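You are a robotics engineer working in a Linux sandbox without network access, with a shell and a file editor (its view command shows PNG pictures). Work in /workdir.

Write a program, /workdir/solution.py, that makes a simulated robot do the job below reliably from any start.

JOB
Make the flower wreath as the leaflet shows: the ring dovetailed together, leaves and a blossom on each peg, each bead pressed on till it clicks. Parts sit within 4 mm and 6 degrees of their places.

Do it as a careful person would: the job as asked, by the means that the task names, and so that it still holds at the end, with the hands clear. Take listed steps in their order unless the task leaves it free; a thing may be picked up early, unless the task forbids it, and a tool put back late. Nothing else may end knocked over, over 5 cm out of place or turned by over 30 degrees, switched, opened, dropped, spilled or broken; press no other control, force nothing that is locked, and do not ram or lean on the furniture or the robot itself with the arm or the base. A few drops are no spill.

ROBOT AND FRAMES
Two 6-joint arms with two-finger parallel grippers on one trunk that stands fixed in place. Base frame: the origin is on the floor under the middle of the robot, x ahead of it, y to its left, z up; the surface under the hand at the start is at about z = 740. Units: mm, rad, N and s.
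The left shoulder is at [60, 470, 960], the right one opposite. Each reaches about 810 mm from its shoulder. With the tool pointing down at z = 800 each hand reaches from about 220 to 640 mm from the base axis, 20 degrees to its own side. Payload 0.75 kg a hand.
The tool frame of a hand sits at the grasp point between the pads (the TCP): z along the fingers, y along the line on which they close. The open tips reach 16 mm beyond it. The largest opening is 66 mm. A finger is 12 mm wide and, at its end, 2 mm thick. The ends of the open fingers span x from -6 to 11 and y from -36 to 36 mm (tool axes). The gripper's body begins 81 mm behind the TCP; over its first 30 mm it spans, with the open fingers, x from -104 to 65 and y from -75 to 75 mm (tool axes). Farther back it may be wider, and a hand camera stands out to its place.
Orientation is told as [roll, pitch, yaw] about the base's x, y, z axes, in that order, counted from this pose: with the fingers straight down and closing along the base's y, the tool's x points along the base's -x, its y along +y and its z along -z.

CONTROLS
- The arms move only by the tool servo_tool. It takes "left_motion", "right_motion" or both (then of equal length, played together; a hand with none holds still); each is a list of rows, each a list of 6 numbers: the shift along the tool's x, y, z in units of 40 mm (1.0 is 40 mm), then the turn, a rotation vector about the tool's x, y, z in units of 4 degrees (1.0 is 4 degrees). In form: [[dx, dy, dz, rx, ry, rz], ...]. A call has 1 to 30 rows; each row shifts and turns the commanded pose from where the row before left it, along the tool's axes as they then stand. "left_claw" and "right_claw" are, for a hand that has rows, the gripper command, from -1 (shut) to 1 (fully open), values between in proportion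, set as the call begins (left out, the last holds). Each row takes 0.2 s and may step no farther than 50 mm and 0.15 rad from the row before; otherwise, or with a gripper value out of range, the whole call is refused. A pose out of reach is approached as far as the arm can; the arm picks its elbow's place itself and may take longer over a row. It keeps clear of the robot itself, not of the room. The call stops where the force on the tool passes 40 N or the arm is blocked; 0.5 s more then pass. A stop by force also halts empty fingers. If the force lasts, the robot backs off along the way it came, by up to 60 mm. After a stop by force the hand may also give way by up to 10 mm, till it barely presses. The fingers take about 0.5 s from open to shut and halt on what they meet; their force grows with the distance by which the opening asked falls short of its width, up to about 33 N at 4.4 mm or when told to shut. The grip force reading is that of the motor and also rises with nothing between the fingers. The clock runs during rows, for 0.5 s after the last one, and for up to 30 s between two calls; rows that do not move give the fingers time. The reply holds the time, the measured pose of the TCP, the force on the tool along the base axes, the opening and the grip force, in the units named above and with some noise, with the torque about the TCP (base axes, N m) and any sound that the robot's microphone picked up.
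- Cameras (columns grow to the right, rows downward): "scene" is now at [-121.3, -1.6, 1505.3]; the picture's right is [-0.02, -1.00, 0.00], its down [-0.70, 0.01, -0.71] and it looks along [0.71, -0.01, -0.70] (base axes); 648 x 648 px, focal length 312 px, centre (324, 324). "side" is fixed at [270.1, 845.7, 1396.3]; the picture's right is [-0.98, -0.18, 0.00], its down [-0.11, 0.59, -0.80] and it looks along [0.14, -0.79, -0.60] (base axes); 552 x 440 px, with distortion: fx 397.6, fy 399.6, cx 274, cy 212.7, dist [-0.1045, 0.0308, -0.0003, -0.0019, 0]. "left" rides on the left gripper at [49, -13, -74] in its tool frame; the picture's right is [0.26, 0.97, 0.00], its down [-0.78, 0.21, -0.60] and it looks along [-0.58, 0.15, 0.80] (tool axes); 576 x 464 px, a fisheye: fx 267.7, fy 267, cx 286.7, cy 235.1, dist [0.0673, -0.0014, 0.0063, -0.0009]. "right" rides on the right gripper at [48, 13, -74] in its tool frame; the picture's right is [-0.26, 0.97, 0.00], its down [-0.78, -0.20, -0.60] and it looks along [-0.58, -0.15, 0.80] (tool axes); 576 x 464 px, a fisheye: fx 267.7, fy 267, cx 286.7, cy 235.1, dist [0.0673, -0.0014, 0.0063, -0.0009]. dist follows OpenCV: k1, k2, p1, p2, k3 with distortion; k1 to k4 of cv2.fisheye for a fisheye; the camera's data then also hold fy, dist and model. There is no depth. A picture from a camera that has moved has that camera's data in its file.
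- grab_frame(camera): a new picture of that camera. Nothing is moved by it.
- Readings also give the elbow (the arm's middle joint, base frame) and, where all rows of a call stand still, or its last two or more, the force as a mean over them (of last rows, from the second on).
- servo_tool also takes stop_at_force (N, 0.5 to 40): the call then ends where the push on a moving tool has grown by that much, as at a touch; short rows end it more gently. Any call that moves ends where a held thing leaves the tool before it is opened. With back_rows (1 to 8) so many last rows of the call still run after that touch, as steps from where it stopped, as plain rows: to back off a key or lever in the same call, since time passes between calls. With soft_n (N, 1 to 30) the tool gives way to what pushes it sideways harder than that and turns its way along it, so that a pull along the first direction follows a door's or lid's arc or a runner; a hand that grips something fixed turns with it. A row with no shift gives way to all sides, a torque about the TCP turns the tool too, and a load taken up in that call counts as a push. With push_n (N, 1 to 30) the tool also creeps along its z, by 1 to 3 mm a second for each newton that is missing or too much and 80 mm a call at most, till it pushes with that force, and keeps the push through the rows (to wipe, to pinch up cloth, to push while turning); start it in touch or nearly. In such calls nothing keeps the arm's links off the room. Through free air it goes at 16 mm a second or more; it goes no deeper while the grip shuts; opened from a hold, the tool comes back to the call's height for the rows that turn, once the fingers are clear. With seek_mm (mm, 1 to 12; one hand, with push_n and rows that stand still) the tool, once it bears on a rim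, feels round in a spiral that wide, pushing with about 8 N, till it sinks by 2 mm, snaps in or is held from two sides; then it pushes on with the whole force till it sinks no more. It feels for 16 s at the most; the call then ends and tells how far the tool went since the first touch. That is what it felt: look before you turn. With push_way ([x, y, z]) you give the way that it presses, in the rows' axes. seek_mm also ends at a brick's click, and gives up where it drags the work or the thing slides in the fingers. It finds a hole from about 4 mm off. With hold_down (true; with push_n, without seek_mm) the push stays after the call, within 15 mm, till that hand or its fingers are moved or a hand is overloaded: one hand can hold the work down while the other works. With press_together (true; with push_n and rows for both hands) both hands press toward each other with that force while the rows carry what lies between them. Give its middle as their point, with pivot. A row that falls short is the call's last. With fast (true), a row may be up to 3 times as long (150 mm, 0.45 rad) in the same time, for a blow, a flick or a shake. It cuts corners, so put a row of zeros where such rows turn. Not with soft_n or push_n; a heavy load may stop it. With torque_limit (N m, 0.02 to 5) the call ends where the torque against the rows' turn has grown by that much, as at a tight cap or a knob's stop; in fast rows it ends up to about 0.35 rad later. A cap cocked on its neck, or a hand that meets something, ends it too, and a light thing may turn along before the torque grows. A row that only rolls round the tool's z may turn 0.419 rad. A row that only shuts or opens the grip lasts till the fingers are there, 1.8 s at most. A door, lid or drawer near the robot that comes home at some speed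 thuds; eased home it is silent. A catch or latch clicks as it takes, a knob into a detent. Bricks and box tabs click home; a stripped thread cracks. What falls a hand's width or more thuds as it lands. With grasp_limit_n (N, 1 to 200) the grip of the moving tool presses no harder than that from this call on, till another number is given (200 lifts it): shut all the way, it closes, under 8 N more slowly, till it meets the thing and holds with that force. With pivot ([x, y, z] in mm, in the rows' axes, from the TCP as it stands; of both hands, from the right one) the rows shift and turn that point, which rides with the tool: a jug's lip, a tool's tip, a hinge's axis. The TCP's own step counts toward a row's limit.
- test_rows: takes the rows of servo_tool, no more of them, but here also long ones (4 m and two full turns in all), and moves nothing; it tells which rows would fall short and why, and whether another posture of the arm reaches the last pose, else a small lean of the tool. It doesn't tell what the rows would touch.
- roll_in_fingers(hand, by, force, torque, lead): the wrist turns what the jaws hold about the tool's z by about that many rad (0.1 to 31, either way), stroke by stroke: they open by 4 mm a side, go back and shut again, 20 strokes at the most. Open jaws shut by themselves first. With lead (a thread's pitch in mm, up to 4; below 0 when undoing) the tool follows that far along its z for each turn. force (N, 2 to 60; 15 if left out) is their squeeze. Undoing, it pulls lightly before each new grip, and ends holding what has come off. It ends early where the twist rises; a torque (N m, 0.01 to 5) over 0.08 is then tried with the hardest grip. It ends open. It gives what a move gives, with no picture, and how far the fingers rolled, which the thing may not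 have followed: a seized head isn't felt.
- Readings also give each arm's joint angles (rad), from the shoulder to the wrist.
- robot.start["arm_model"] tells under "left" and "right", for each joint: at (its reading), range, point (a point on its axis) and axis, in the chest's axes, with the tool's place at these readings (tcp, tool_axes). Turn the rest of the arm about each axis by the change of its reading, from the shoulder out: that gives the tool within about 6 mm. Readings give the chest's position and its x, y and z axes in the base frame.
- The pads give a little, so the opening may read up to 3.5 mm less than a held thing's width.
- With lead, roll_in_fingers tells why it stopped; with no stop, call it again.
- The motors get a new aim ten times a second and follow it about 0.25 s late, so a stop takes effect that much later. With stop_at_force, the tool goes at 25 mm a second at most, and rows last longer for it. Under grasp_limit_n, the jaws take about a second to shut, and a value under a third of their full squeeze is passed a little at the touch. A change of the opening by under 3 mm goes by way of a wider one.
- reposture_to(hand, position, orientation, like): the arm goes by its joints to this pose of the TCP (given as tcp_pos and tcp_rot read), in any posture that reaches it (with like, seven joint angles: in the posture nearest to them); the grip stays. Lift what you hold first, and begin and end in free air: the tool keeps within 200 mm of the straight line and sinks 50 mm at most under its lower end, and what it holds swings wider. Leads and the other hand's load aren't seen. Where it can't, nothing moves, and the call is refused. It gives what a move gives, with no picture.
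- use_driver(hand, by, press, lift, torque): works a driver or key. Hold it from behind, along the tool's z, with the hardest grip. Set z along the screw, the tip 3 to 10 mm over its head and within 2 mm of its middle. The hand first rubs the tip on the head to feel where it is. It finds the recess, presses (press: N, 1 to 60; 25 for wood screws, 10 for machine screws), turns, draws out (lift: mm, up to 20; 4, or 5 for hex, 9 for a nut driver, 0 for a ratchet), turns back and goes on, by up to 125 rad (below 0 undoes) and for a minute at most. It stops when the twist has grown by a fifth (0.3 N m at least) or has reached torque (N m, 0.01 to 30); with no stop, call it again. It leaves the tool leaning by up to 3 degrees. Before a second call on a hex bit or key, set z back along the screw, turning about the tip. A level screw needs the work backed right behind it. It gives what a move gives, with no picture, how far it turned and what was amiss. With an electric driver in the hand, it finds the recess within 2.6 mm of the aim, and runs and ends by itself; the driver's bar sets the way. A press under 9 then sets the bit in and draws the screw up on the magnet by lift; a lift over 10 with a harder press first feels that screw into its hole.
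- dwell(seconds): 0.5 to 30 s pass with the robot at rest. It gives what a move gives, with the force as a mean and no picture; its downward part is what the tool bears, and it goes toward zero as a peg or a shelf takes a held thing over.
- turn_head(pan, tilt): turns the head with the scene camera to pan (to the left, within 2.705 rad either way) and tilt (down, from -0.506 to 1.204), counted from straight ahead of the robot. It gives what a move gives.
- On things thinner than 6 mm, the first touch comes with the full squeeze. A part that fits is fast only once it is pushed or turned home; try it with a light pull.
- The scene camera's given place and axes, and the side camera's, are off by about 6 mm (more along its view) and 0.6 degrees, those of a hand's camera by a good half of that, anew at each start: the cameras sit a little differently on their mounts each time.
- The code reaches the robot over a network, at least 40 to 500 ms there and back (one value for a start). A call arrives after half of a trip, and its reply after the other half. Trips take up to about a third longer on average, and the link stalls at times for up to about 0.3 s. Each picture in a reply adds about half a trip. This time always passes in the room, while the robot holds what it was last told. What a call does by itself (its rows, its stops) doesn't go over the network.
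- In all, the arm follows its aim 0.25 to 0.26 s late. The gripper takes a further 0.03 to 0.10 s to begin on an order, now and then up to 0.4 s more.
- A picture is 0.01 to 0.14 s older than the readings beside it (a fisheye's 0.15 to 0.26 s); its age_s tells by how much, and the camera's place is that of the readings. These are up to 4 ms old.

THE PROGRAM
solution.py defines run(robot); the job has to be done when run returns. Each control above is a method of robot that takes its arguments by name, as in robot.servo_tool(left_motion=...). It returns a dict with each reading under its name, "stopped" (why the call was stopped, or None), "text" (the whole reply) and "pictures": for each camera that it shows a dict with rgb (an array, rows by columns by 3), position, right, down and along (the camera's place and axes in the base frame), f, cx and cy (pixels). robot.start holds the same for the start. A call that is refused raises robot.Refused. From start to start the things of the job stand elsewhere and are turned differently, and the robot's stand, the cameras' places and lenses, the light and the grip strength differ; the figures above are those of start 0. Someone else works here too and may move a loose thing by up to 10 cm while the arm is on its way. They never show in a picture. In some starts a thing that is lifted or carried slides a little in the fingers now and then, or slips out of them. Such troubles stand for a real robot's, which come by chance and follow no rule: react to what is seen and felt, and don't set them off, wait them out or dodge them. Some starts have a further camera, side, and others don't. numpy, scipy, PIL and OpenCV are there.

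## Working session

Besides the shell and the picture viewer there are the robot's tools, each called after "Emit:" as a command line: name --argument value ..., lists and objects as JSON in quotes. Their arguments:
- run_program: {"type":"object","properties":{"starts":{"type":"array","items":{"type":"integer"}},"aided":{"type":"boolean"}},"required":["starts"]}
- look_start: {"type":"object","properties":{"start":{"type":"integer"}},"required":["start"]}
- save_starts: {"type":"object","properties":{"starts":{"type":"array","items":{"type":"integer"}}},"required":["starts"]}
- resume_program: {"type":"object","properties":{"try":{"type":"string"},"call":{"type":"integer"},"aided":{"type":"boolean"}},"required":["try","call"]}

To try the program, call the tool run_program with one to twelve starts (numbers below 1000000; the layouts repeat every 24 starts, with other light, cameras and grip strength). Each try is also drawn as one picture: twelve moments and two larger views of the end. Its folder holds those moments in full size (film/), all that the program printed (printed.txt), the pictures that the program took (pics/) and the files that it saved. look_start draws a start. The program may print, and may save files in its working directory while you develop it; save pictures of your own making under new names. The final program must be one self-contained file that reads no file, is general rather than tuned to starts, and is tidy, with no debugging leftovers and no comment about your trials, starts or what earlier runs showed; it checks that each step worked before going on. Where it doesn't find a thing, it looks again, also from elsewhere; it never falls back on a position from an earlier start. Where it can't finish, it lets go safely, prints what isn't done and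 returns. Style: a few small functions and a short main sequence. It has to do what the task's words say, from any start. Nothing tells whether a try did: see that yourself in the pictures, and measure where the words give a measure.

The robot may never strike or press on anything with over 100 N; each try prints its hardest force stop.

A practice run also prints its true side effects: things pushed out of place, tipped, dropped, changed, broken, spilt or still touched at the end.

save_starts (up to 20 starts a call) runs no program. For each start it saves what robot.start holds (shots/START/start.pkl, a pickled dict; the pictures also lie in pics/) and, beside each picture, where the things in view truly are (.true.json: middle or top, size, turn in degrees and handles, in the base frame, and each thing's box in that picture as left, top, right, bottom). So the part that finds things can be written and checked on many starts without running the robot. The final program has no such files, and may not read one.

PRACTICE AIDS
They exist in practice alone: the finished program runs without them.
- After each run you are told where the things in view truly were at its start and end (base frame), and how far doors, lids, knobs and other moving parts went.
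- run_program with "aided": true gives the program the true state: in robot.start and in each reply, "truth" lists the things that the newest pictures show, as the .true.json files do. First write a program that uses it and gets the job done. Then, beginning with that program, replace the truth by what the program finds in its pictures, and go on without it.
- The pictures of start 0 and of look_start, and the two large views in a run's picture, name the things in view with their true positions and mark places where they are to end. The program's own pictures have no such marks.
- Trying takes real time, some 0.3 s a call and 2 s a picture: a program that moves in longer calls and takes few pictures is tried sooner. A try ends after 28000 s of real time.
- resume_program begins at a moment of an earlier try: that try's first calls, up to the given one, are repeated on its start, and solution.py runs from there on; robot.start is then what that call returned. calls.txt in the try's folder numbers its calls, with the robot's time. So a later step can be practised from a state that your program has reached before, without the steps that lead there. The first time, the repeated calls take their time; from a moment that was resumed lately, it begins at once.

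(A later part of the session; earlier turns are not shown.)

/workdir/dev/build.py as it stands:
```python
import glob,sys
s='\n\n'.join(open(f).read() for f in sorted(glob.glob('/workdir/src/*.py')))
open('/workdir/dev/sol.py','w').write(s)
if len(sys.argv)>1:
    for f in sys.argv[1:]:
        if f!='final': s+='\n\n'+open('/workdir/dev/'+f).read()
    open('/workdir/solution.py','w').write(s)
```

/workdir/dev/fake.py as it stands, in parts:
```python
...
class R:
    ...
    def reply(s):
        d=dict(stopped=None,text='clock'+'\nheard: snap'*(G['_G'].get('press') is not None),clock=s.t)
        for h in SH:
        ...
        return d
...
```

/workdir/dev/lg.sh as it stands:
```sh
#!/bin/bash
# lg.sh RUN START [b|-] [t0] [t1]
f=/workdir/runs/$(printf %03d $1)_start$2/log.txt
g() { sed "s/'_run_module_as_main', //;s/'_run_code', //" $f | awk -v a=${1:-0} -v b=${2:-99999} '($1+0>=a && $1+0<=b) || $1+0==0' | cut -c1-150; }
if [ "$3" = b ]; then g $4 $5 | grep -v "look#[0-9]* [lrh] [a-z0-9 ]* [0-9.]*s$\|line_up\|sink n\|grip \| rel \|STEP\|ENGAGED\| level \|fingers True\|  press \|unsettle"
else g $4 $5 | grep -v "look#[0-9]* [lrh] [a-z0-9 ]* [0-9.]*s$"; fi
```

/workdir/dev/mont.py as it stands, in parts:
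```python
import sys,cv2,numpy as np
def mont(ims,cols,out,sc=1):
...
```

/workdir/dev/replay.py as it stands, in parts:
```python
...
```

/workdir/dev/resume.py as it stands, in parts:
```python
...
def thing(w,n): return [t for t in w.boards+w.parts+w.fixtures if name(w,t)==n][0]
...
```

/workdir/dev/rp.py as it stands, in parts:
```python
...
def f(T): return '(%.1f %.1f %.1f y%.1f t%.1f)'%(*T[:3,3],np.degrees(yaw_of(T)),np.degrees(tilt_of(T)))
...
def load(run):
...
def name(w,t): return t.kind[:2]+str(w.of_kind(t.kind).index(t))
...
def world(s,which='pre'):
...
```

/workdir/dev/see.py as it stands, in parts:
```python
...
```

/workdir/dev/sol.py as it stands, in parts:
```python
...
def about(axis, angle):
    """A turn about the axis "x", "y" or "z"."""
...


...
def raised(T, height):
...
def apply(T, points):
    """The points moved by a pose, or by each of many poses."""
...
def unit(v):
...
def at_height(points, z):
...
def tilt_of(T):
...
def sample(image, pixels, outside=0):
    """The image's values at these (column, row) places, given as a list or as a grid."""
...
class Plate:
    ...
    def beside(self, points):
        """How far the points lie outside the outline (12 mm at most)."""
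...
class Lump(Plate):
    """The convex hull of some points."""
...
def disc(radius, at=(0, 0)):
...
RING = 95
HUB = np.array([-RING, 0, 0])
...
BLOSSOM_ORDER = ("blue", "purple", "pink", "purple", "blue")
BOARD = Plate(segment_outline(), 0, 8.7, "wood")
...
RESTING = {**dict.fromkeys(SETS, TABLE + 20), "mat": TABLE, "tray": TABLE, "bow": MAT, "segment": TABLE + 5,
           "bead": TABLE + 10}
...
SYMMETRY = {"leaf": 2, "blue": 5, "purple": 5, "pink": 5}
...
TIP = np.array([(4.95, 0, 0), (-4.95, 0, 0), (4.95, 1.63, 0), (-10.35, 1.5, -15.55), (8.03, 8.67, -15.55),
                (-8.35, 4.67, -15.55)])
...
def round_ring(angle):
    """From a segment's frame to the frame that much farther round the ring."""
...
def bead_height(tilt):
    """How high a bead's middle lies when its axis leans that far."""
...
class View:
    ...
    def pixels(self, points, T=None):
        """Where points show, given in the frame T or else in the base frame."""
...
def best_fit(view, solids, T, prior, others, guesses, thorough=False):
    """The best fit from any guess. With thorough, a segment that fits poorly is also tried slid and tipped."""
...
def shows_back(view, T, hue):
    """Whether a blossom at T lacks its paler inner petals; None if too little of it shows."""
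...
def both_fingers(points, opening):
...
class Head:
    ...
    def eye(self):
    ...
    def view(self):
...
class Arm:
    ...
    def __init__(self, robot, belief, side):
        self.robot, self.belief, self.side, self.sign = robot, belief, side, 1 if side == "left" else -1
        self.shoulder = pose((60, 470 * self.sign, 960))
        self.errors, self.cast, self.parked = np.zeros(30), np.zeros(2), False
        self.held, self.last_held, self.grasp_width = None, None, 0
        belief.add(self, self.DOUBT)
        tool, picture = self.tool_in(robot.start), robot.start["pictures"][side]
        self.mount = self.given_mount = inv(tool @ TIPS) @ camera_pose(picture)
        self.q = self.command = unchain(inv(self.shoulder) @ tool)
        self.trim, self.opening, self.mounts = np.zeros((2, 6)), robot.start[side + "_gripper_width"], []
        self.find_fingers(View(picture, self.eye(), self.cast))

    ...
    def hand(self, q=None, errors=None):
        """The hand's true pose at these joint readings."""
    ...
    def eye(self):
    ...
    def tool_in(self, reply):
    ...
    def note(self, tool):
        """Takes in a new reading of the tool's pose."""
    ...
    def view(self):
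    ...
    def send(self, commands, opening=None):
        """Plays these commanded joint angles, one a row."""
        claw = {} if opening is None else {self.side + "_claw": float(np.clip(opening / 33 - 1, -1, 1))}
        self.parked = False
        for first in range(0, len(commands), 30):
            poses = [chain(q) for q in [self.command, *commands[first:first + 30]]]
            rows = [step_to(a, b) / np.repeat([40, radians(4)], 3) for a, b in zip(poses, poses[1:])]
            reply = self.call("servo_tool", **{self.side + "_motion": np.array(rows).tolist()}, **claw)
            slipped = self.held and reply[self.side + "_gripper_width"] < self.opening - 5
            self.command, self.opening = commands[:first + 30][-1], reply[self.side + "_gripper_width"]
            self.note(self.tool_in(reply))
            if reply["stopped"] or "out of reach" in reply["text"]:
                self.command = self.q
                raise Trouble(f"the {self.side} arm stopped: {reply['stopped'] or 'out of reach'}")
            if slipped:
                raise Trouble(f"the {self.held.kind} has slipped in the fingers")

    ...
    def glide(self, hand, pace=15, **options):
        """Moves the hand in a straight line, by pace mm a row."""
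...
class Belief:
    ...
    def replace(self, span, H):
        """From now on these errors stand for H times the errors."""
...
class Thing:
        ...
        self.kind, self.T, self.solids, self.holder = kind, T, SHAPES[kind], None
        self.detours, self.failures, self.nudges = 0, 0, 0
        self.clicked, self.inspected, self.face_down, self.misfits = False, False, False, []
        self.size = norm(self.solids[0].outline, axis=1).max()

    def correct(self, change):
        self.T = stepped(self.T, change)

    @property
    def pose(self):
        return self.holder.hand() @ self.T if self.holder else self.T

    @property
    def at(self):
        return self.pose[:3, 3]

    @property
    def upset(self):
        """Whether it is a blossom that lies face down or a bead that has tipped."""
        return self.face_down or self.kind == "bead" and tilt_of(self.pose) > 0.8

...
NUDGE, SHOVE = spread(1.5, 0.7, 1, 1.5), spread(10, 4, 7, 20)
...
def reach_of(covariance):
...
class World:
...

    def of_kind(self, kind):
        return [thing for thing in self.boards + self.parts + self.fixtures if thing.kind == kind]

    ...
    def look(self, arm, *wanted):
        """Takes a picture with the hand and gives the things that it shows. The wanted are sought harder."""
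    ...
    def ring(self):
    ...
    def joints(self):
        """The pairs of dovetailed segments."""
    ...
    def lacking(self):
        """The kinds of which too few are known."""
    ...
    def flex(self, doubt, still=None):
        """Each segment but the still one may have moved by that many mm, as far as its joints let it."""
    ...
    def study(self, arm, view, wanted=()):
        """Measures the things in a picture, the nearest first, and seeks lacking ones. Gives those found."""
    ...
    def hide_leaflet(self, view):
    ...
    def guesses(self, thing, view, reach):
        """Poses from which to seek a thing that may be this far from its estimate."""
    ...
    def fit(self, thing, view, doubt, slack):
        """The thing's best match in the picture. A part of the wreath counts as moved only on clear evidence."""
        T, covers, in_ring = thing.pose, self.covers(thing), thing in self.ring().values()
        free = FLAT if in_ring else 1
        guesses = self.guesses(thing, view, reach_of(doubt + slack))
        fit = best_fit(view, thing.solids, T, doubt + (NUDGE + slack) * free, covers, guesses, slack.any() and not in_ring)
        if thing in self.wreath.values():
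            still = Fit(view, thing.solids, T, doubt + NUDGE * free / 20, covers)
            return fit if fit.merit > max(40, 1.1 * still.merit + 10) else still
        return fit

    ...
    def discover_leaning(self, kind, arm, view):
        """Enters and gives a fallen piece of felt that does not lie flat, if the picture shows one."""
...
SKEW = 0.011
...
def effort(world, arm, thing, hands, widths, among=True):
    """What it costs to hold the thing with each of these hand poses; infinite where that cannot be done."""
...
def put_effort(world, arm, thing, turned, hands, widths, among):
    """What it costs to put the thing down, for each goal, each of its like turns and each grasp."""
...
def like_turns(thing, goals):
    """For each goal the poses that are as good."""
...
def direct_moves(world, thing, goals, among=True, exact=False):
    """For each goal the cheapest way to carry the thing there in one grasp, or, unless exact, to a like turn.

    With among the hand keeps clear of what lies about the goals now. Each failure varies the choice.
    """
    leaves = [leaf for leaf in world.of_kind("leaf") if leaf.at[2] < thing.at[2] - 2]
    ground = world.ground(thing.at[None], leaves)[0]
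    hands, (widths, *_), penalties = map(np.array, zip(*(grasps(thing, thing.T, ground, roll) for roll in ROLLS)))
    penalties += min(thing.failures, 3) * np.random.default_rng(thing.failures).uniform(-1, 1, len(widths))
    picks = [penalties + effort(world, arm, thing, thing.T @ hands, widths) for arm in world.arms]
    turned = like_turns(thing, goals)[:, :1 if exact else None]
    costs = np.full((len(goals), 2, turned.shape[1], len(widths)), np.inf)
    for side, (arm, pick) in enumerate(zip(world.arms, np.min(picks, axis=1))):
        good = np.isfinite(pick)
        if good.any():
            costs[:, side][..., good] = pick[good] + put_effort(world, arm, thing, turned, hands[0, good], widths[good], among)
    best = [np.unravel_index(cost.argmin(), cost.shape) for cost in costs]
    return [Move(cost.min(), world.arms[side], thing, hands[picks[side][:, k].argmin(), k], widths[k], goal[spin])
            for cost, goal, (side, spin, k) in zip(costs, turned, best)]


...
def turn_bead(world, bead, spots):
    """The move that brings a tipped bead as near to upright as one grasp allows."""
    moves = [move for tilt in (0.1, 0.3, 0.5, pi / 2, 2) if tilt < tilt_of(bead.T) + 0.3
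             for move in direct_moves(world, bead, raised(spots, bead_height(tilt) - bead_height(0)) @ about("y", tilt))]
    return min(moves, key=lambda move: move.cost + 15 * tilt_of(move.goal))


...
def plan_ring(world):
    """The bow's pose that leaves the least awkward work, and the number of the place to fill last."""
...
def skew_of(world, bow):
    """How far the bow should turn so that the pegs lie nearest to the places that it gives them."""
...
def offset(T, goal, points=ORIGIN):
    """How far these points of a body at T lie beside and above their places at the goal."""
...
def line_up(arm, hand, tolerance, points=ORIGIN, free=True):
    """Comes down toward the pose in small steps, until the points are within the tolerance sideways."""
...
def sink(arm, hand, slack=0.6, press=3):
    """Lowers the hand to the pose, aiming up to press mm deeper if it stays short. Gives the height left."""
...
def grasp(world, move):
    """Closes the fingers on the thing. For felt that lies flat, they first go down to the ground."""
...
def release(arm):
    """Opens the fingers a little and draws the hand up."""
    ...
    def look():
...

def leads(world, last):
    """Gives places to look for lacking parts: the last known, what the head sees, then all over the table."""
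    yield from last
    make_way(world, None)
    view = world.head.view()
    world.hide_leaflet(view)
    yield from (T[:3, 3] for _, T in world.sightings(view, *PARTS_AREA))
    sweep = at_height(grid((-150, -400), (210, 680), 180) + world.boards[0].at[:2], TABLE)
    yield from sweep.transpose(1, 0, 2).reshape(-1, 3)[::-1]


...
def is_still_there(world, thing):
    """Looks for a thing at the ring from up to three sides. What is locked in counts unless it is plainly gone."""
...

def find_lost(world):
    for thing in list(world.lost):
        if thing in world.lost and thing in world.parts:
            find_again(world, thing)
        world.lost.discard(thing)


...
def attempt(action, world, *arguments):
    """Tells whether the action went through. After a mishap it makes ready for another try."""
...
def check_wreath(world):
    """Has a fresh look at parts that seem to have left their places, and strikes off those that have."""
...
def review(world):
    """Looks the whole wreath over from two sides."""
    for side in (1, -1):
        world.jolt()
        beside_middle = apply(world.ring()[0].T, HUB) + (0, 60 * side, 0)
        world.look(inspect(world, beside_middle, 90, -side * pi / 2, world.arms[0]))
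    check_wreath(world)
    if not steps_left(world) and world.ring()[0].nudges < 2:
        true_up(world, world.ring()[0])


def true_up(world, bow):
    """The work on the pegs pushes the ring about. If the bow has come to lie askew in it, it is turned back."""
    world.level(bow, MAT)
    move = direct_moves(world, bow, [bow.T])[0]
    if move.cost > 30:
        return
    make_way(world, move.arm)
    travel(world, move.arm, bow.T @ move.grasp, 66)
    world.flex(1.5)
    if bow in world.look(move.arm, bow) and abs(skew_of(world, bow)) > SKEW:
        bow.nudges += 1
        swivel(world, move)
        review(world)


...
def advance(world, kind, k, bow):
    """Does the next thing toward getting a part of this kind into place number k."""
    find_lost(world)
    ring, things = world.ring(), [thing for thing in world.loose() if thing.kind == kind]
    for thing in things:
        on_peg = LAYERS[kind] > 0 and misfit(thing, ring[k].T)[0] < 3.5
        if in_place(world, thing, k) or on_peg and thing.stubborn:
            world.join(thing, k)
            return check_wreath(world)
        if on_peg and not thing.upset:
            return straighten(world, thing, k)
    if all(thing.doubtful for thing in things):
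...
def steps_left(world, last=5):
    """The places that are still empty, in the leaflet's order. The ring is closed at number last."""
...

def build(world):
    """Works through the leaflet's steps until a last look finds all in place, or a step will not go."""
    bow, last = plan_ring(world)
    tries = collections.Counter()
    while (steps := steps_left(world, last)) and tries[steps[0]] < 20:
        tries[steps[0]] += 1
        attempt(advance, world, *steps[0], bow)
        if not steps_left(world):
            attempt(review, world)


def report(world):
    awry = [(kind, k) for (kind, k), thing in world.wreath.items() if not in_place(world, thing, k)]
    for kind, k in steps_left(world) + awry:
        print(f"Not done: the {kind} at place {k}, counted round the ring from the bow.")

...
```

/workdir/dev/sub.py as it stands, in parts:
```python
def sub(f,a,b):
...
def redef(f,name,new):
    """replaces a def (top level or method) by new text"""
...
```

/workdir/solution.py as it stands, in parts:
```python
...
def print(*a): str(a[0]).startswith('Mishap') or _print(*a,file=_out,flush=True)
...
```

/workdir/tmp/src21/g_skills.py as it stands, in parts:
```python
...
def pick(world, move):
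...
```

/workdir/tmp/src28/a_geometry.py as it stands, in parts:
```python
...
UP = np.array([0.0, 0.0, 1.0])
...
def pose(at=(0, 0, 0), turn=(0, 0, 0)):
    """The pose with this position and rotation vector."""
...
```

```bash
cd /workdir; sh dev/lg.sh 29 102 - 1755 1900 | cut -c1-150 | tail -n 32; python3 - <<'EOF'
import glob,re
for r in ('026','027','028'):
    for d in sorted(glob.glob('/workdir/runs/%s_*'%r)):
        L=open(d+'/log.txt').read().split('\n');first={}
        for l in L:
            m=re.match(r'\s*(\d+) STEP (.*)',l)
            if m: first.setdefault(m[2],int(m[1]))
        t=list(first.values());k=list(first)
        g=[b-a for a,b in zip(t,t[1:])];i=g.index(max(g))
        print(d[-12:],t[0],max(g),k[i],t[-1],[l for l in L if ' END' in l][0][:30],end=' | ')
    print()
EOF
ls -l --time-style=full-iso runs/02[678]_*/log.pkl | awk '{print $7,$9}' | cut -c1-8,24-38 | tr '\n' ' '; ls -l --time-style=full-iso runs/02[678]_*/solution.py | awk '{print $7,$9}' | cut -c1-8,24-38 | sed -n '1p;13p;25p'
```

```text
1772 PUT be4 (547.7 524.6 757.0 y0.0 t0.0)
1778  bead be4 True (547.1 526.4 757.0 y0.0 t0.0) -0.31
1778 PICK call 390 be4 left cost 0.6 w16 (547.1 526.4 757.0 y0.0 t0.0) lean 21 at [ 0.   0.  -1.6] to (544.7 104.6 770.0 y-90.4 t0.0)
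1784  bead be4 True (546.6 526.2 757.0 y0.0 t0.0) -0.31 -0.26
1786  bead be4 True (546.8 525.9 757.0 y0.0 t0.0) -0.31 -0.26 -0.26
1788  line_up n 1 off 0.75 2.3 [0. 0.]
1789  sink n 1 off 1.04 -0.7
1790  grip 0.0 -> 15.8
1800  line_up n 2 off 0.71 -0.3 [0. 0.]
1802  sink n 1 off 1.60 -1.4
1802    rel [0.5 -0.7 4.1|-0.3 0.0 -0.5] j3 1.08
1802  ENGAGED
1803  sink n 1 off 0.44 1.2
1803 PRESS call 408 (543.5 105.5 771.2 y-90.0 t0.1)
1805 TEXT heard: snap
1805   press [-0.2  0.1 -1.1] [ 0.  0. -0.] F [3.2, -2.7, 8.0] w 15.8
1805 PRESSED True (543.3 105.6 770.1 y-90.0 t0.1)
1807  grip 26.0 -> 25.7
1809  bead be4 True (543.3 105.3 770.1 y0.0 t0.0) -0.28
1809 PUT be4 (543.3 105.3 770.1 y0.0 t0.0) 5[-0.1 -0.8 0.5|-0.0 0.3 -0.2]
1821  level bo0 -0.3 t0.5
1827 SKEW -0.20 true 0.47  (495.5 187.9 742.7 y60.3 t0.2)
1827 BIAS -0.022
1827 PICK call 420 bo0 left cost 3.1 w42 (495.5 187.9 742.7 y60.3 t0.2) lean -0 at [-2.1 19.8  3. ] to (495.4 188.2 742.7 y60.6 t0.2)
1834  line_up n 2 off 0.27 2.1 [0. 0.]
1837  sink n 2 off 0.56 -1.1
1838  grip 0.0 -> 41.2
1840  grip 52.0 -> 52.0
1853  level bo0 -0.3 t0.2
1859 SKEW -0.03 true -0.46  (495.6 187.9 742.7 y60.2 t0.2)
1869 FINAL le1 0.4 0.4 4; le4 0.4 0.4 3;
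1869 END calls 446 pics 94 cpu 96
/026_start72 130 115 segment 2 1226 1441 END calls 903 pics 189 cp | /026_start73 121 121 bow 0 443 2304 END calls 807 pics 232 cp | /026_start74 121 288 purple 2 1494 1569 END calls 853 pics 180 cp | /026_start75 165 81 segment 5 827 1211 END calls 624 pics 132 cp | /026_start76 108 121 segment 4 1123 1214 END calls 793 pics 167 cp | /026_start77 134 140 segment 4 1309 1386 END calls 837 pics 183 cp | /026_start78 148 131 purple 2 1656 1755 END calls 864 pics 179 cp | /026_start79 130 97 segment 5 1129 1238 END calls 721 pics 160 cp | /026_start80 113 124 segment 1 1338 1418 END calls 859 pics 177 cp | /026_start81 117 130 blue 5 1294 1367 END calls 897 pics 186 cp | /026_start82 154 534 bow 0 738 2304 END calls 770 pics 265 cp | /026_start83 130 166 segment 5 1378 1470 END calls 967 pics 195 cp | 
/027_start73 121 147 bead 4 1384 1479 END calls 807 pics 175 cp | /027_start75 128 117 segment 4 1477 1583 END calls 785 pics 172 cp | /027_start82 124 101 purple 2 1204 1446 END calls 839 pics 177 cp | /027_start84 116 152 segment 3 1432 1519 END calls 796 pics 170 cp | /027_start85 129 108 bead 1 1218 1304 END calls 733 pics 162 cp | /027_start86 138 101 segment 5 1188 1340 END calls 767 pics 167 cp | /027_start87 166 146 segment 2 1371 1462 END calls 753 pics 166 cp | /027_start88 107 106 segment 4 1258 1425 END calls 862 pics 179 cp | /027_start89 137 106 segment 1 1270 1347 END calls 775 pics 167 cp | /027_start90 106 134 segment 1 1512 1703 END calls 873 pics 182 cp | /027_start91 134 103 blue 1 1336 1437 END calls 879 pics 182 cp | /027_start92 136 161 segment 5 1237 1410 END calls 835 pics 182 cp | 
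028_start100 116 94 bow 0 1292 2601 END calls 1140 pics 293 c | 028_start101 140 106 blue 5 1170 1324 END calls 817 pics 190 cp | 028_start102 116 112 blue 1 977 2604 END calls 1133 pics 313 c | 028_start103 138 116 segment 1 1366 2419 END calls 1127 pics 278 c | 028_start104 140 126 leaf 1 1305 2604 END calls 1366 pics 330 c | /028_start93 104 124 bow 0 1093 1263 END calls 786 pics 183 cp | /028_start94 111 105 bow 0 1073 2603 END calls 1426 pics 372 c | /028_start95 135 150 segment 1 1424 1816 END calls 1034 pics 219 c | /028_start96 130 276 bead 1 1534 1835 END calls 1121 pics 225 c | /028_start97 131 260 bead 4 1676 1859 END calls 1193 pics 268 c | /028_start98 133 141 bead 4 1481 1668 END calls 948 pics 203 cp | /028_start99 116 114 segment 2 1237 1415 END calls 909 pics 204 cp | 
03:26:54/026_start72/lo 03:25:12/026_start73/lo 03:30:41/026_start74/lo 03:11:42/026_start75/lo 03:22:57/026_start76/lo 03:29:00/026_start77/lo 03:34:53/026_start78/lo 03:21:14/026_start79/lo 03:28:56/026_start80/lo 03:34:33/026_start81/lo 03:23:57/026_start82/lo 03:28:36/026_start83/lo 04:42:08/027_start73/lo 04:46:56/027_start75/lo 04:42:08/027_start82/lo 04:47:00/027_start84/lo 04:36:10/027_start85/lo 04:35:21/027_start86/lo 04:36:59/027_start87/lo 04:40:47/027_start88/lo 04:36:52/027_start89/lo 04:48:25/027_start90/lo 04:38:49/027_start91/lo 04:38:59/027_start92/lo 06:44:44/028_start100/l 05:55:47/028_start101/l 06:01:28/028_start102/l 06:13:25/028_start103/l 06:51:54/028_start104/l 05:54:51/028_start93/lo 07:23:46/028_start94/lo 06:24:56/028_start95/lo 06:11:55/028_start96/lo 06:31:40/028_start97/lo 06:13:34/028_start98/lo 06:00:13/028_start99/lo 02:41:21/026_start72/so
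03:50:04/027_start73/so
04:56:43/028_start100/s
```

```bash
cd /workdir; grep "^18[2-5].*look" runs/029_start102/log.txt; python3 dev/replay.py 29_102 91; python3 dev/see.py 29_102 88 90 91 94 cols=2 sc=1.2
```

```text
1821  look#87 l be0 be2 be3 bl0 bo0 le0 le1 le2 le3 le4 ma0 pi0 pu0 se0 se1 se2 se3 tr0 tr1 0.7s
1827  look#88 l bl0 bl1 bo0 le0 le1 le4 ma0 pi0 se0 se3 0.6s
1829  look#89 l bl0 bl1 bo0 le0 le1 le3 le4 ma0 pi0 se0 se1 0.5s
1831  look#90 l bl0 bo0 le0 le1 ma0 se3 0.3s
1838  look#91 l bl0 le0 le1 ma0 se3 0.5s
1846  look#92 l be0 be2 be3 bl0 bl1 bo0 le0 le1 le2 le3 ma0 pi0 pu0 se0 se1 se3 se4 tr1 0.7s
1853  look#93 l be0 be2 be3 bl0 bo0 le0 le1 le2 le3 le4 ma0 pi0 pu0 se0 se1 se2 se3 tr0 tr1 0.6s
1859  look#94 l bl0 bl1 bo0 le0 le1 le4 ma0 pi0 se0 se3 0.5s
91 [] dict_values(['bo0', 'se4', 'se1', 'se0', 'se2', 'se3', 'le0', 'le2', 'le4', 'le3', 'le1', 'bl0', 'pu1', 'pi0', 'bl1', 'pu0', 'be2', 'be1', 'be3', 'be0', 'be4'])
  bl0 True  hits 41 1.00 [0.13 -0.04 -0.07|-0.05 -0.09 -0.02] doubt [0.81 0.75 0.48|0.24 0.24 0.59] ring -0.0
  le0 True  hits 52 0.98 [-0.06 -0.00 -0.18|-0.03 0.11 -0.07] doubt [0.20 0.20 0.34|0.39 0.37 0.26] ring +0.0
  se3 True  hits 18 0.95 [-0.38 -0.22 0.02|0.09 -0.03 0.40] doubt [0.17 0.21 0.27|0.23 0.24 0.24] ring -0.0
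  bo0 False  hits 11 0.92 [0.18 -0.25 -0.18|-0.02 0.03 0.20] doubt [0.50 0.57 0.29|0.19 0.20 0.52] ring +0.0
  le1 True  hits 37 0.78 [0.52 1.11 -0.13|0.05 -0.23 -0.50] doubt [0.75 0.68 0.45|0.22 0.22 0.60] ring +0.1
  se4 False  hits 10 0.91 [1.03 0.01 0.07|-0.01 -0.03 0.11] doubt [0.51 0.34 0.38|0.21 0.21 0.43] ring +0.0
  ma0 True  hits 83 1.00 [-0.05 -0.20 -0.06|0.05 0.08 0.02] doubt [0.69 0.59 0.35|0.17 0.16 0.18] ring +0.0
  bo0 False  hits 11 0.92 [0.19 -0.26 -0.14|-0.03 0.03 0.25] doubt [0.36 0.54 0.26|0.17 0.20 0.40] ring +0.0
  se4 False  hits 10 0.91 [1.02 0.02 0.07|-0.01 -0.02 0.09] doubt [0.51 0.34 0.38|0.21 0.21 0.43] ring +0.0
  seam -0.2
```

View /workdir/tmp/m.png

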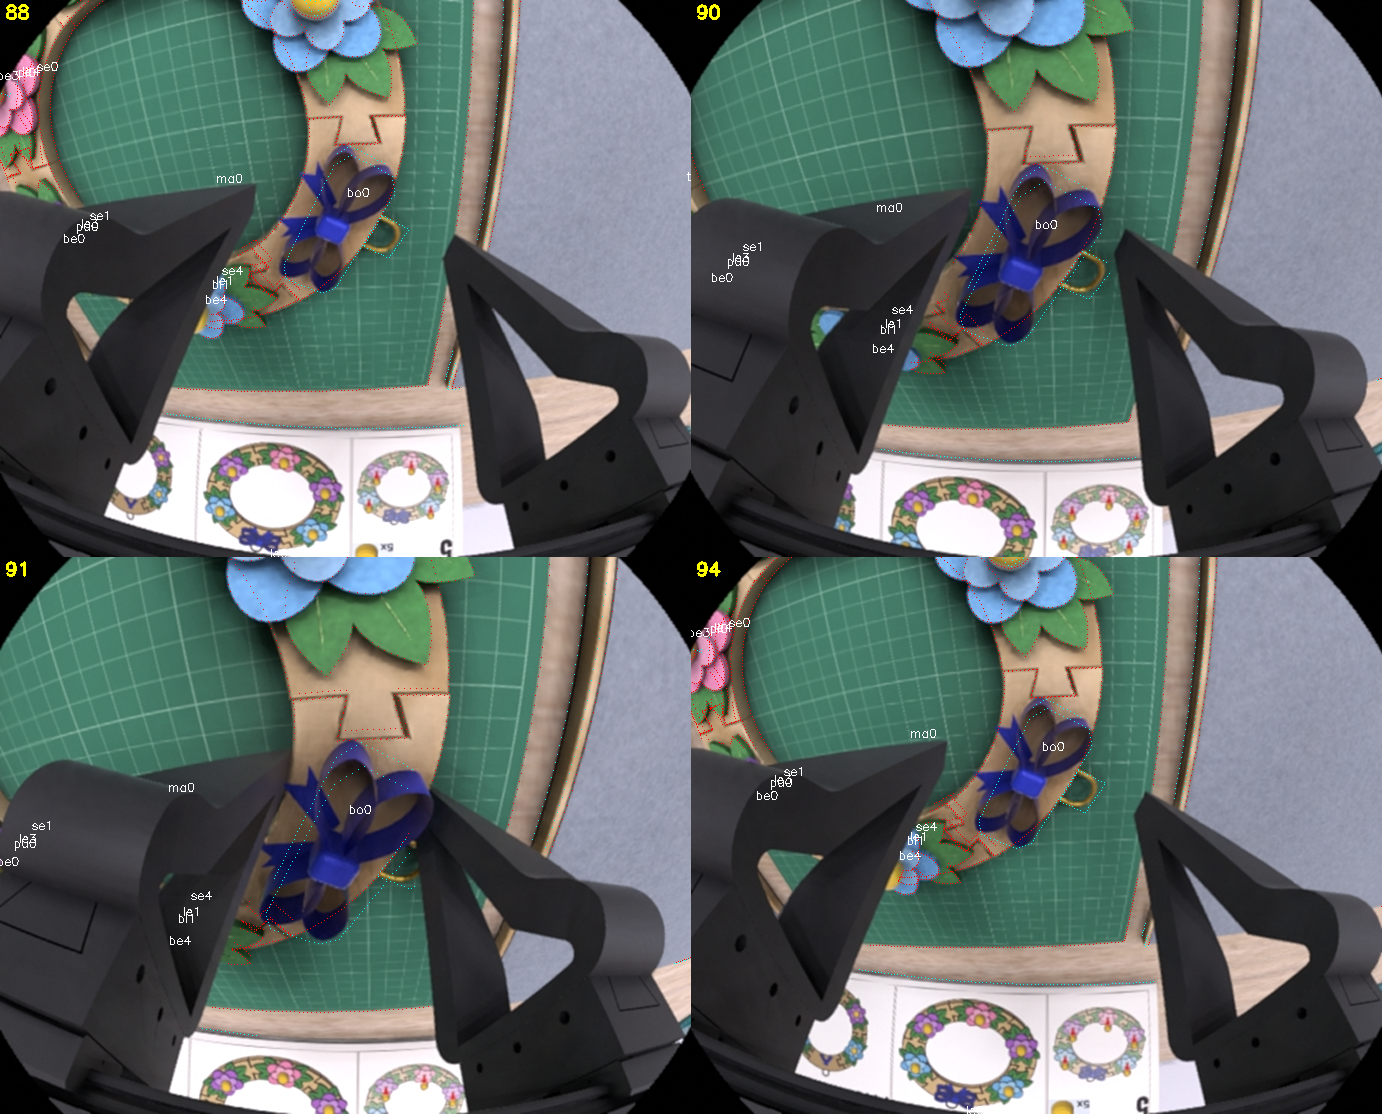

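```bash
cd /workdir; cat > dev/e1.py <<'EOF'
from sub import *
redef('g','swivel','''
def swivel(world, move, angle):
    """Turns a segment of the closed ring within the play of its joints. Lifting it would take the ring along."""
    arm, at = move.arm, move.thing.at
    grasp(world, move)
    try:
        arm.glide(pose(at, angle * UP) @ pose(-at) @ arm.hand(), free=False)
    finally:
        world.flex(1.5)
        release(arm)
''')
sub('h','''    if bow in world.look(move.arm, bow) and abs(skew_of(world, bow)) > SKEW:
        bow.nudges += 1
        swivel(world, move)
''','''    if bow in world.look(move.arm, bow) and abs(skew := skew_of(world, bow)) > SKEW:
        bow.nudges += 1
        swivel(world, move, np.clip(skew, -0.03, 0.03))
''')
sub('d','''            self.note(self.tool_in(reply))
''','''            self.clock = reply["clock"]
            self.note(self.tool_in(reply))
''')
sub('d','self.errors, self.cast, self.parked = np.zeros(30), np.zeros(2), False','self.errors, self.cast, self.parked, self.clock = np.zeros(30), np.zeros(2), False, robot.start["clock"]')
sub('e','''    def of_kind(self, kind):''','''    @property
    def clock(self):
        return max(arm.clock for arm in self.arms)

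    def of_kind(self, kind):''')
redef('h','build','''
def build(world):
    """Works through the leaflet's steps until a last look finds all in place, or the work gets no farther."""
    bow, last = plan_ring(world)
    tries, fewest, deadline = collections.Counter(), np.inf, np.inf
    while (steps := steps_left(world, last)) and tries[steps[0]] < 20:
        if len(steps) < fewest:
            fewest, deadline = len(steps), world.clock + PATIENCE
        if world.clock > deadline:
            break
        tries[steps[0]] += 1
        attempt(advance, world, *steps[0], bow)
        if not steps_left(world):
            attempt(review, world)
''')
sub('h','''def leads(''','''PATIENCE = 900  # seconds without progress


def leads(''')
EOF
cd dev; python3 e1.py; cd ..; awk 'length>120{print FILENAME":"FNR": "$0}' src/*.py; sed -n 1,23p src/a_geometry.py
```

```text
src/c_vision.py:190:     ends = (BOARD.beside(apply(round_ring(-pi / 3), at_height(BOARD.rim, 0))) < 1) & (abs(norm(BOARD.rim + (RING, 0), axis=1) - RING) < 19.5)
src/c_vision.py:217:     bore, rim = (sample(view.rgb, view.pixels(apply(lies, at_height(disc(radius), z))) + scale * shifts[:, None])[..., 0]
src/d_arms.py:181:         tips, hand = [Lump(points, "black") for points in both_fingers(TIP, self.opening)], view.T @ inv(self.given_mount)
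src/e_world.py:321:             found = [place for score, place in places if score > 0.2 and all(norm(at - place[:3, 3]) > 12 for at in twins)]
src/e_world.py:337:         fit = best_fit(view, thing.solids, T, doubt + (NUDGE + slack) * free, covers, guesses, slack.any() and not in_ring)
src/e_world.py:370:         if thing.kind in BLOSSOM_ORDER and norm(sight) < 220 and (back := shows_back(view, fit.T, thing.kind)) is not None:
src/e_world.py:424:             if norm(np.cross(other.at - eye, unit(T[:3, 3] - eye))) < gap or on_circle and norm(other.at - T[:3, 3]) < 80:
src/e_world.py:478:         shelved = [thing for thing in self.parts if thing.kind in SYMMETRY and abs(thing.at[2] - RESTING[thing.kind]) < 4]
src/f_plan.py:130:             costs[:, side][..., good] = pick[good] + put_effort(world, arm, thing, turned, hands[0, good], widths[good], among)
src/f_plan.py:158:     ends = {arm: penalties + put_effort(world, arm, thing, like_turns(thing, goals), hands, widths, not for_long).min((0, 1))
src/f_plan.py:171:              for move in direct_moves(world, bead, raised(spots, bead_height(tilt) - bead_height(0)) @ about("y", tilt))]
src/f_plan.py:204:     return spots[some[np.argmin(costs[some] + effort(world, arm, thing, raised(spots[some], 2) @ inv(thing.T), arm.grasp_width))]]
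src/g_skills.py:330:         lead = line_up(arm, raised(hand, 3), 0.8, thing.T[None, :3, 3], free=False) if offset(arm.hand(), hand)[1] > 3 else pose()
src/h_main.py:38:     if any(norm(segment.at - thing.at) < RING + 10 for segment in world.ring().values()) and is_still_there(world, thing):
"""Makes the flower wreath.

The head camera finds the parts. The hand cameras then follow their edges, and one Kalman
filter keeps the poses of all parts together with the errors of the arms' readings.
Lengths are in mm and angles in rad; a pose is a 4 x 4 matrix.
"""
import collections
import functools
import itertools
import re

import cv2
import numpy as np
from numpy import pi, radians
from numpy.linalg import inv, norm, solve
from scipy.ndimage import gaussian_filter, median_filter
from scipy.optimize import linear_sum_assignment

UP = np.array([0.0, 0.0, 1.0])


# ---------------------------------------------------------------------------- geometry
```

```bash
cd /workdir; cat > dev/e1.py <<'EOF'
from sub import *
sub('c','''    ends = (BOARD.beside(apply(round_ring(-pi / 3), at_height(BOARD.rim, 0))) < 1) & (abs(norm(BOARD.rim + (RING, 0), axis=1) - RING) < 19.5)
''','''    ends = BOARD.beside(apply(round_ring(-pi / 3), at_height(BOARD.rim, 0))) < 1
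    ends &= abs(norm(BOARD.rim - HUB[:2], axis=1) - RING) < 19.5
''')
sub('c','''    bore, rim = (sample(view.rgb, view.pixels(apply(lies, at_height(disc(radius), z))) + scale * shifts[:, None])[..., 0]
                 for radius, z in ((1.8, -6.3), (5.6, -7)))
''','''    circles = (apply(lies, at_height(disc(radius), z)) for radius, z in ((1.8, -6.3), (5.6, -7)))
    bore, rim = (sample(view.rgb, view.pixels(circle) + scale * shifts[:, None])[..., 0] for circle in circles)
''')
sub('d','''        tips, hand = [Lump(points, "black") for points in both_fingers(TIP, self.opening)], view.T @ inv(self.given_mount)
''','''        tips = [Lump(points, "black") for points in both_fingers(TIP, self.opening)]
        hand = view.T @ inv(self.given_mount)
''')
sub('e','''            found = [place for score, place in places if score > 0.2 and all(norm(at - place[:3, 3]) > 12 for at in twins)]
''','''            found = [place for score, place in places
                     if score > 0.2 and all(norm(at - place[:3, 3]) > 12 for at in twins)]
''')
sub('e','''        guesses = self.guesses(thing, view, reach_of(doubt + slack))
        fit = best_fit(view, thing.solids, T, doubt + (NUDGE + slack) * free, covers, guesses, slack.any() and not in_ring)
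''','''        guesses, thorough = self.guesses(thing, view, reach_of(doubt + slack)), slack.any() and not in_ring
        fit = best_fit(view, thing.solids, T, doubt + (NUDGE + slack) * free, covers, guesses, thorough)
''')
sub('e','''        if thing.kind in BLOSSOM_ORDER and norm(sight) < 220 and (back := shows_back(view, fit.T, thing.kind)) is not None:
            thing.face_down = back
''','''        if thing.kind in BLOSSOM_ORDER and norm(sight) < 220:
            back = shows_back(view, fit.T, thing.kind)
            thing.face_down = thing.face_down if back is None else back
''')
sub('e','''            if norm(np.cross(other.at - eye, unit(T[:3, 3] - eye))) < gap or on_circle and norm(other.at - T[:3, 3]) < 80:
''','''            on_line = norm(np.cross(other.at - eye, unit(T[:3, 3] - eye))) < gap
            if on_line or on_circle and norm(other.at - T[:3, 3]) < 80:
''')
sub('e','''        shelved = [thing for thing in self.parts if thing.kind in SYMMETRY and abs(thing.at[2] - RESTING[thing.kind]) < 4]
''','''        shelved = [thing for thing in self.parts
                   if thing.kind in SYMMETRY and abs(thing.at[2] - RESTING[thing.kind]) < 4]
''')
sub('f','''            costs[:, side][..., good] = pick[good] + put_effort(world, arm, thing, turned, hands[0, good], widths[good], among)
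''','''            put = put_effort(world, arm, thing, turned, hands[0, good], widths[good], among)
            costs[:, side][..., good] = pick[good] + put
''')
sub('f','''    ends = {arm: penalties + put_effort(world, arm, thing, like_turns(thing, goals), hands, widths, not for_long).min((0, 1))
''','''    turned = like_turns(thing, goals)
    ends = {arm: penalties + put_effort(world, arm, thing, turned, hands, widths, not for_long).min((0, 1))
''')
sub('f','''    moves = [move for tilt in (0.1, 0.3, 0.5, pi / 2, 2) if tilt < tilt_of(bead.T) + 0.3
             for move in direct_moves(world, bead, raised(spots, bead_height(tilt) - bead_height(0)) @ about("y", tilt))]
    return min(moves, key=lambda move: move.cost + 15 * tilt_of(move.goal))
''','''    lies = [raised(spots, bead_height(tilt) - bead_height(0)) @ about("y", tilt)
            for tilt in (0.1, 0.3, 0.5, pi / 2, 2) if tilt < tilt_of(bead.T) + 0.3]
    moves = [move for goals in lies for move in direct_moves(world, bead, goals)]
    return min(moves, key=lambda move: move.cost + 15 * tilt_of(move.goal))
''')
sub('f','''    return spots[some[np.argmin(costs[some] + effort(world, arm, thing, raised(spots[some], 2) @ inv(thing.T), arm.grasp_width))]]
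''','''    efforts = effort(world, arm, thing, raised(spots[some], 2) @ inv(thing.T), arm.grasp_width)
    return spots[some[np.argmin(costs[some] + efforts)]]
''')
sub('g','''        lead = line_up(arm, raised(hand, 3), 0.8, thing.T[None, :3, 3], free=False) if offset(arm.hand(), hand)[1] > 3 else pose()
        sink(arm, lead @ hand, 1.5, 1.5)
''','''        if offset(arm.hand(), hand)[1] > 3:
            hand = line_up(arm, raised(hand, 3), 0.8, thing.T[None, :3, 3], free=False) @ hand
        sink(arm, hand, 1.5, 1.5)
''')
sub('h','''    if any(norm(segment.at - thing.at) < RING + 10 for segment in world.ring().values()) and is_still_there(world, thing):
''','''    at_ring = any(norm(segment.at - thing.at) < RING + 10 for segment in world.ring().values())
    if at_ring and is_still_there(world, thing):
''')
sub('h','''    find_lost(world)
    ring, things''','''    ring, things''')
sub('h','''        attempt(advance, world, *steps[0], bow)
''','''        attempt(advance, world, *steps[0], bow)
        attempt(find_lost, world)
''')
sub('h','''world.arms[0]))
    check_wreath(world)''','''world.arms[0]))
    find_lost(world)
    check_wreath(world)''')
EOF
cd dev; python3 e1.py; cd ..; python3 dev/build.py; cat > dev/t_lean3.py <<'EOF'
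from rp import *
import random
random.seed(int(sys.argv[2]));N=0
for d in sorted(glob.glob('/workdir/runs/0%s_*'%sys.argv[1])):
    log=load(d.split('/')[-1].replace('start',''));S=[s for s in log['snaps'] if s['pre']['extra']['wreath'] and s['cam']!='head' and s['pic']<185]
    for s in random.sample(S,14):
        w,c,v=world(s)
        if c.held: continue
        w.study(c,v,[thing(w,a) for a in s['wanted']]);v.T=c.eye()
        for kind in SYMMETRY:
            N+=1;t=w.discover_leaning(kind,c,v)
            if t: print('FALSE',d[-12:],s['pic'],kind,f(t.T),[name(w,x) for x in w.lost])
    for s in S:
        if sum(t[0] in SYMMETRY for t in s['pre']['things'])<10 and 'start102' not in d:
            w,c,v=world(s);w.hide_leaflet(v)
            for kind in w.lacking()&set(SYMMETRY):
                t=w.discover_leaning(kind,c,v)
                new=[f(x[1]) for x in s['post']['things'] if x[0]==kind][len([x for x in s['pre']['things'] if x[0]==kind]):]
                if t or new: print(d[-12:],s['pic'],kind,t and f(t.T),'flat search:',new)
print(N)
EOF
python3 dev/t_lean3.py 27 1 & python3 dev/t_lean3.py 28 2; wait
```

```text
/027_start75 121 purple (488.0 -215.8 757.4 y-107.6 t16.6) flat search: ['(488.8 -215.4 757.5 y38.0 t16.8)']
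/027_start90 111 purple (655.2 -185.8 742.6 y25.3 t5.7) flat search: ['(655.2 -185.6 742.4 y25.3 t5.7)']
348
028_start100 109 purple (385.5 -445.6 760.0 y136.1 t20.9) flat search: ['(385.5 -445.4 759.9 y64.2 t21.2)']
028_start101 125 blue (531.0 -17.3 757.6 y55.5 t0.3) flat search: ['(531.5 -17.2 757.5 y56.2 t0.1)']
FALSE 028_start102 105 purple (568.3 49.5 750.4 y-85.7 t17.1) ['pu1']
/028_start95 120 purple (512.9 -198.5 751.4 y14.6 t16.6) flat search: ['(513.4 -198.3 751.0 y14.6 t16.6)']
/028_start98 123 purple (488.3 -138.0 753.7 y-97.0 t0.3) flat search: ['(488.7 -137.5 753.6 y47.0 t0.1)']
/028_start99 114 blue (376.3 -351.7 759.8 y75.9 t18.0) flat search: ['(376.9 -351.5 759.5 y1.2 t18.0)']
328
```

```bash
cd /workdir; python3 dev/build.py debug.py; timeout 560 python3 dev/fake.py 0 2>&1 | tail -n 5; grep -v "^ *[0-9]*  " log.txt | tail -n 22 | cut -c1-160; python3 -m pyflakes dev/sol.py 2>&1 | head
```

```text
1066 PICK call 717 be4 left cost 2.1 w16 (638.4 405.4 747.0 y0.0 t0.0) lean 30 at [ 0.   0.  -1.3] to (349.3 -87.4 770.0 y-30.1 t0.0)
1088 PRESS call 736 (349.4 -87.5 770.4 y-30.1 t0.0)
1090 TEXT heard: snap
1090 PRESSED True (347.2 -84.5 762.5 y-30.2 t0.9)
1095 PUT be4 (347.3 -84.6 762.5 y-30.1 t0.8) 3[-3.1 1.5 -7.5|0.4 0.8 -0.0]
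1095 STEP bead 4
1110 PICK call 748 be0 right cost 0.5 w16 (436.1 -377.7 758.1 y180.0 t0.3) lean 11 at [ 0.  0. -2.] to (396.5 -169.7 770.0 y149.9 t0.0)
1130 PRESS call 766 (396.5 -169.8 770.0 y149.9 t0.0)
1132 TEXT heard: snap
1132 PRESSED True (395.0 -171.1 765.1 y149.8 t0.5)
1137 PUT be0 (395.0 -171.1 765.0 y149.8 t0.5) 4[0.6 1.9 -5.0|0.4 -0.1 -0.1]
1137 STEP bead 5
1141 PICK call 774 be1 right cost 0.7 w16 (568.8 -377.8 758.5 y-60.0 t0.2) lean 11 at [ 0.  0. -2.] to (491.7 -169.9 770.0 y-150.1 t0.0)
1178 PRESS call 796 (491.9 -169.9 770.3 y-150.1 t0.0)
1179 TEXT heard: snap
1179 PRESSED True (489.4 -171.9 764.4 y-150.1 t0.7)
1184 PUT be1 (489.5 -171.8 764.4 y-150.1 t0.7) 5[2.9 0.6 -5.6|0.1 -0.7 -0.0]
1230 SKEW 0.02 true nan  (539.2 -87.7 743.0 y-0.1 t0.0)
Not done: the blue at place 1, counted round the ring from the bow.
Not done: the purple at place 2, counted round the ring from the bow.
1241 FINAL bl1 0.0 3.3 0; pu2 0.0 3.1 0; pi3 0.0 2.9 0; pu4 0.0 2.8 0; bl5 0.0 2.5 0;
1241 END calls 824 pics 184 cpu 53
python3.13: No module named pyflakes
```

```bash
cd /workdir; python3 dev/build.py final; cp -r src tmp/src30; cp solution.py tmp/solution30.py; wc solution.py; python3 -c "import solution"; grep -n "#" solution.py | cut -c1-140; grep -n "open(\|truth\|print(" solution.py
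```

```text
  2200  14002 107665 solution.py
22:# ---------------------------------------------------------------------------- geometry
112:# ------------------------------------------------------------------ shapes of the parts
246:# One finger, from the middle of its tip's inner edge: x toward the camera, y outward, z ahead.
276:# ----------------------------------------------------------------------------- pictures
278:# Colours as (log red/green, log green/blue), counted from the grey of the trays' felt.
570:# --------------------------------------------------------------------------------- arms
579:STIFFNESS = np.array([43, 265, 227, 78, 37, 10]) * 1e3  # N mm per rad
839:# --------------------------------------------------------------------- where things are
1335:# ----------------------------------------------------------------------------- planning
1337:# Where a part can be held: a frame whose x runs from finger to finger, the width there, and a penalty.
1626:# ----------------------------------------------------------------------------- handling
1631:# A segment's dovetail or peg for the held thing. seat(height) is the thing's pose when its points are that
1632:# far over their places, entry the height at which they go in, and tolerance how well they must be aimed.
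1973:# ------------------------------------------------------------------------------ the job
1975:PATIENCE = 900  # seconds without progress
2058:            print(f"Mishap: {trouble}.")
2191:        print(f"Not done: the {kind} at place {k}, counted round the ring from the bow.")
```

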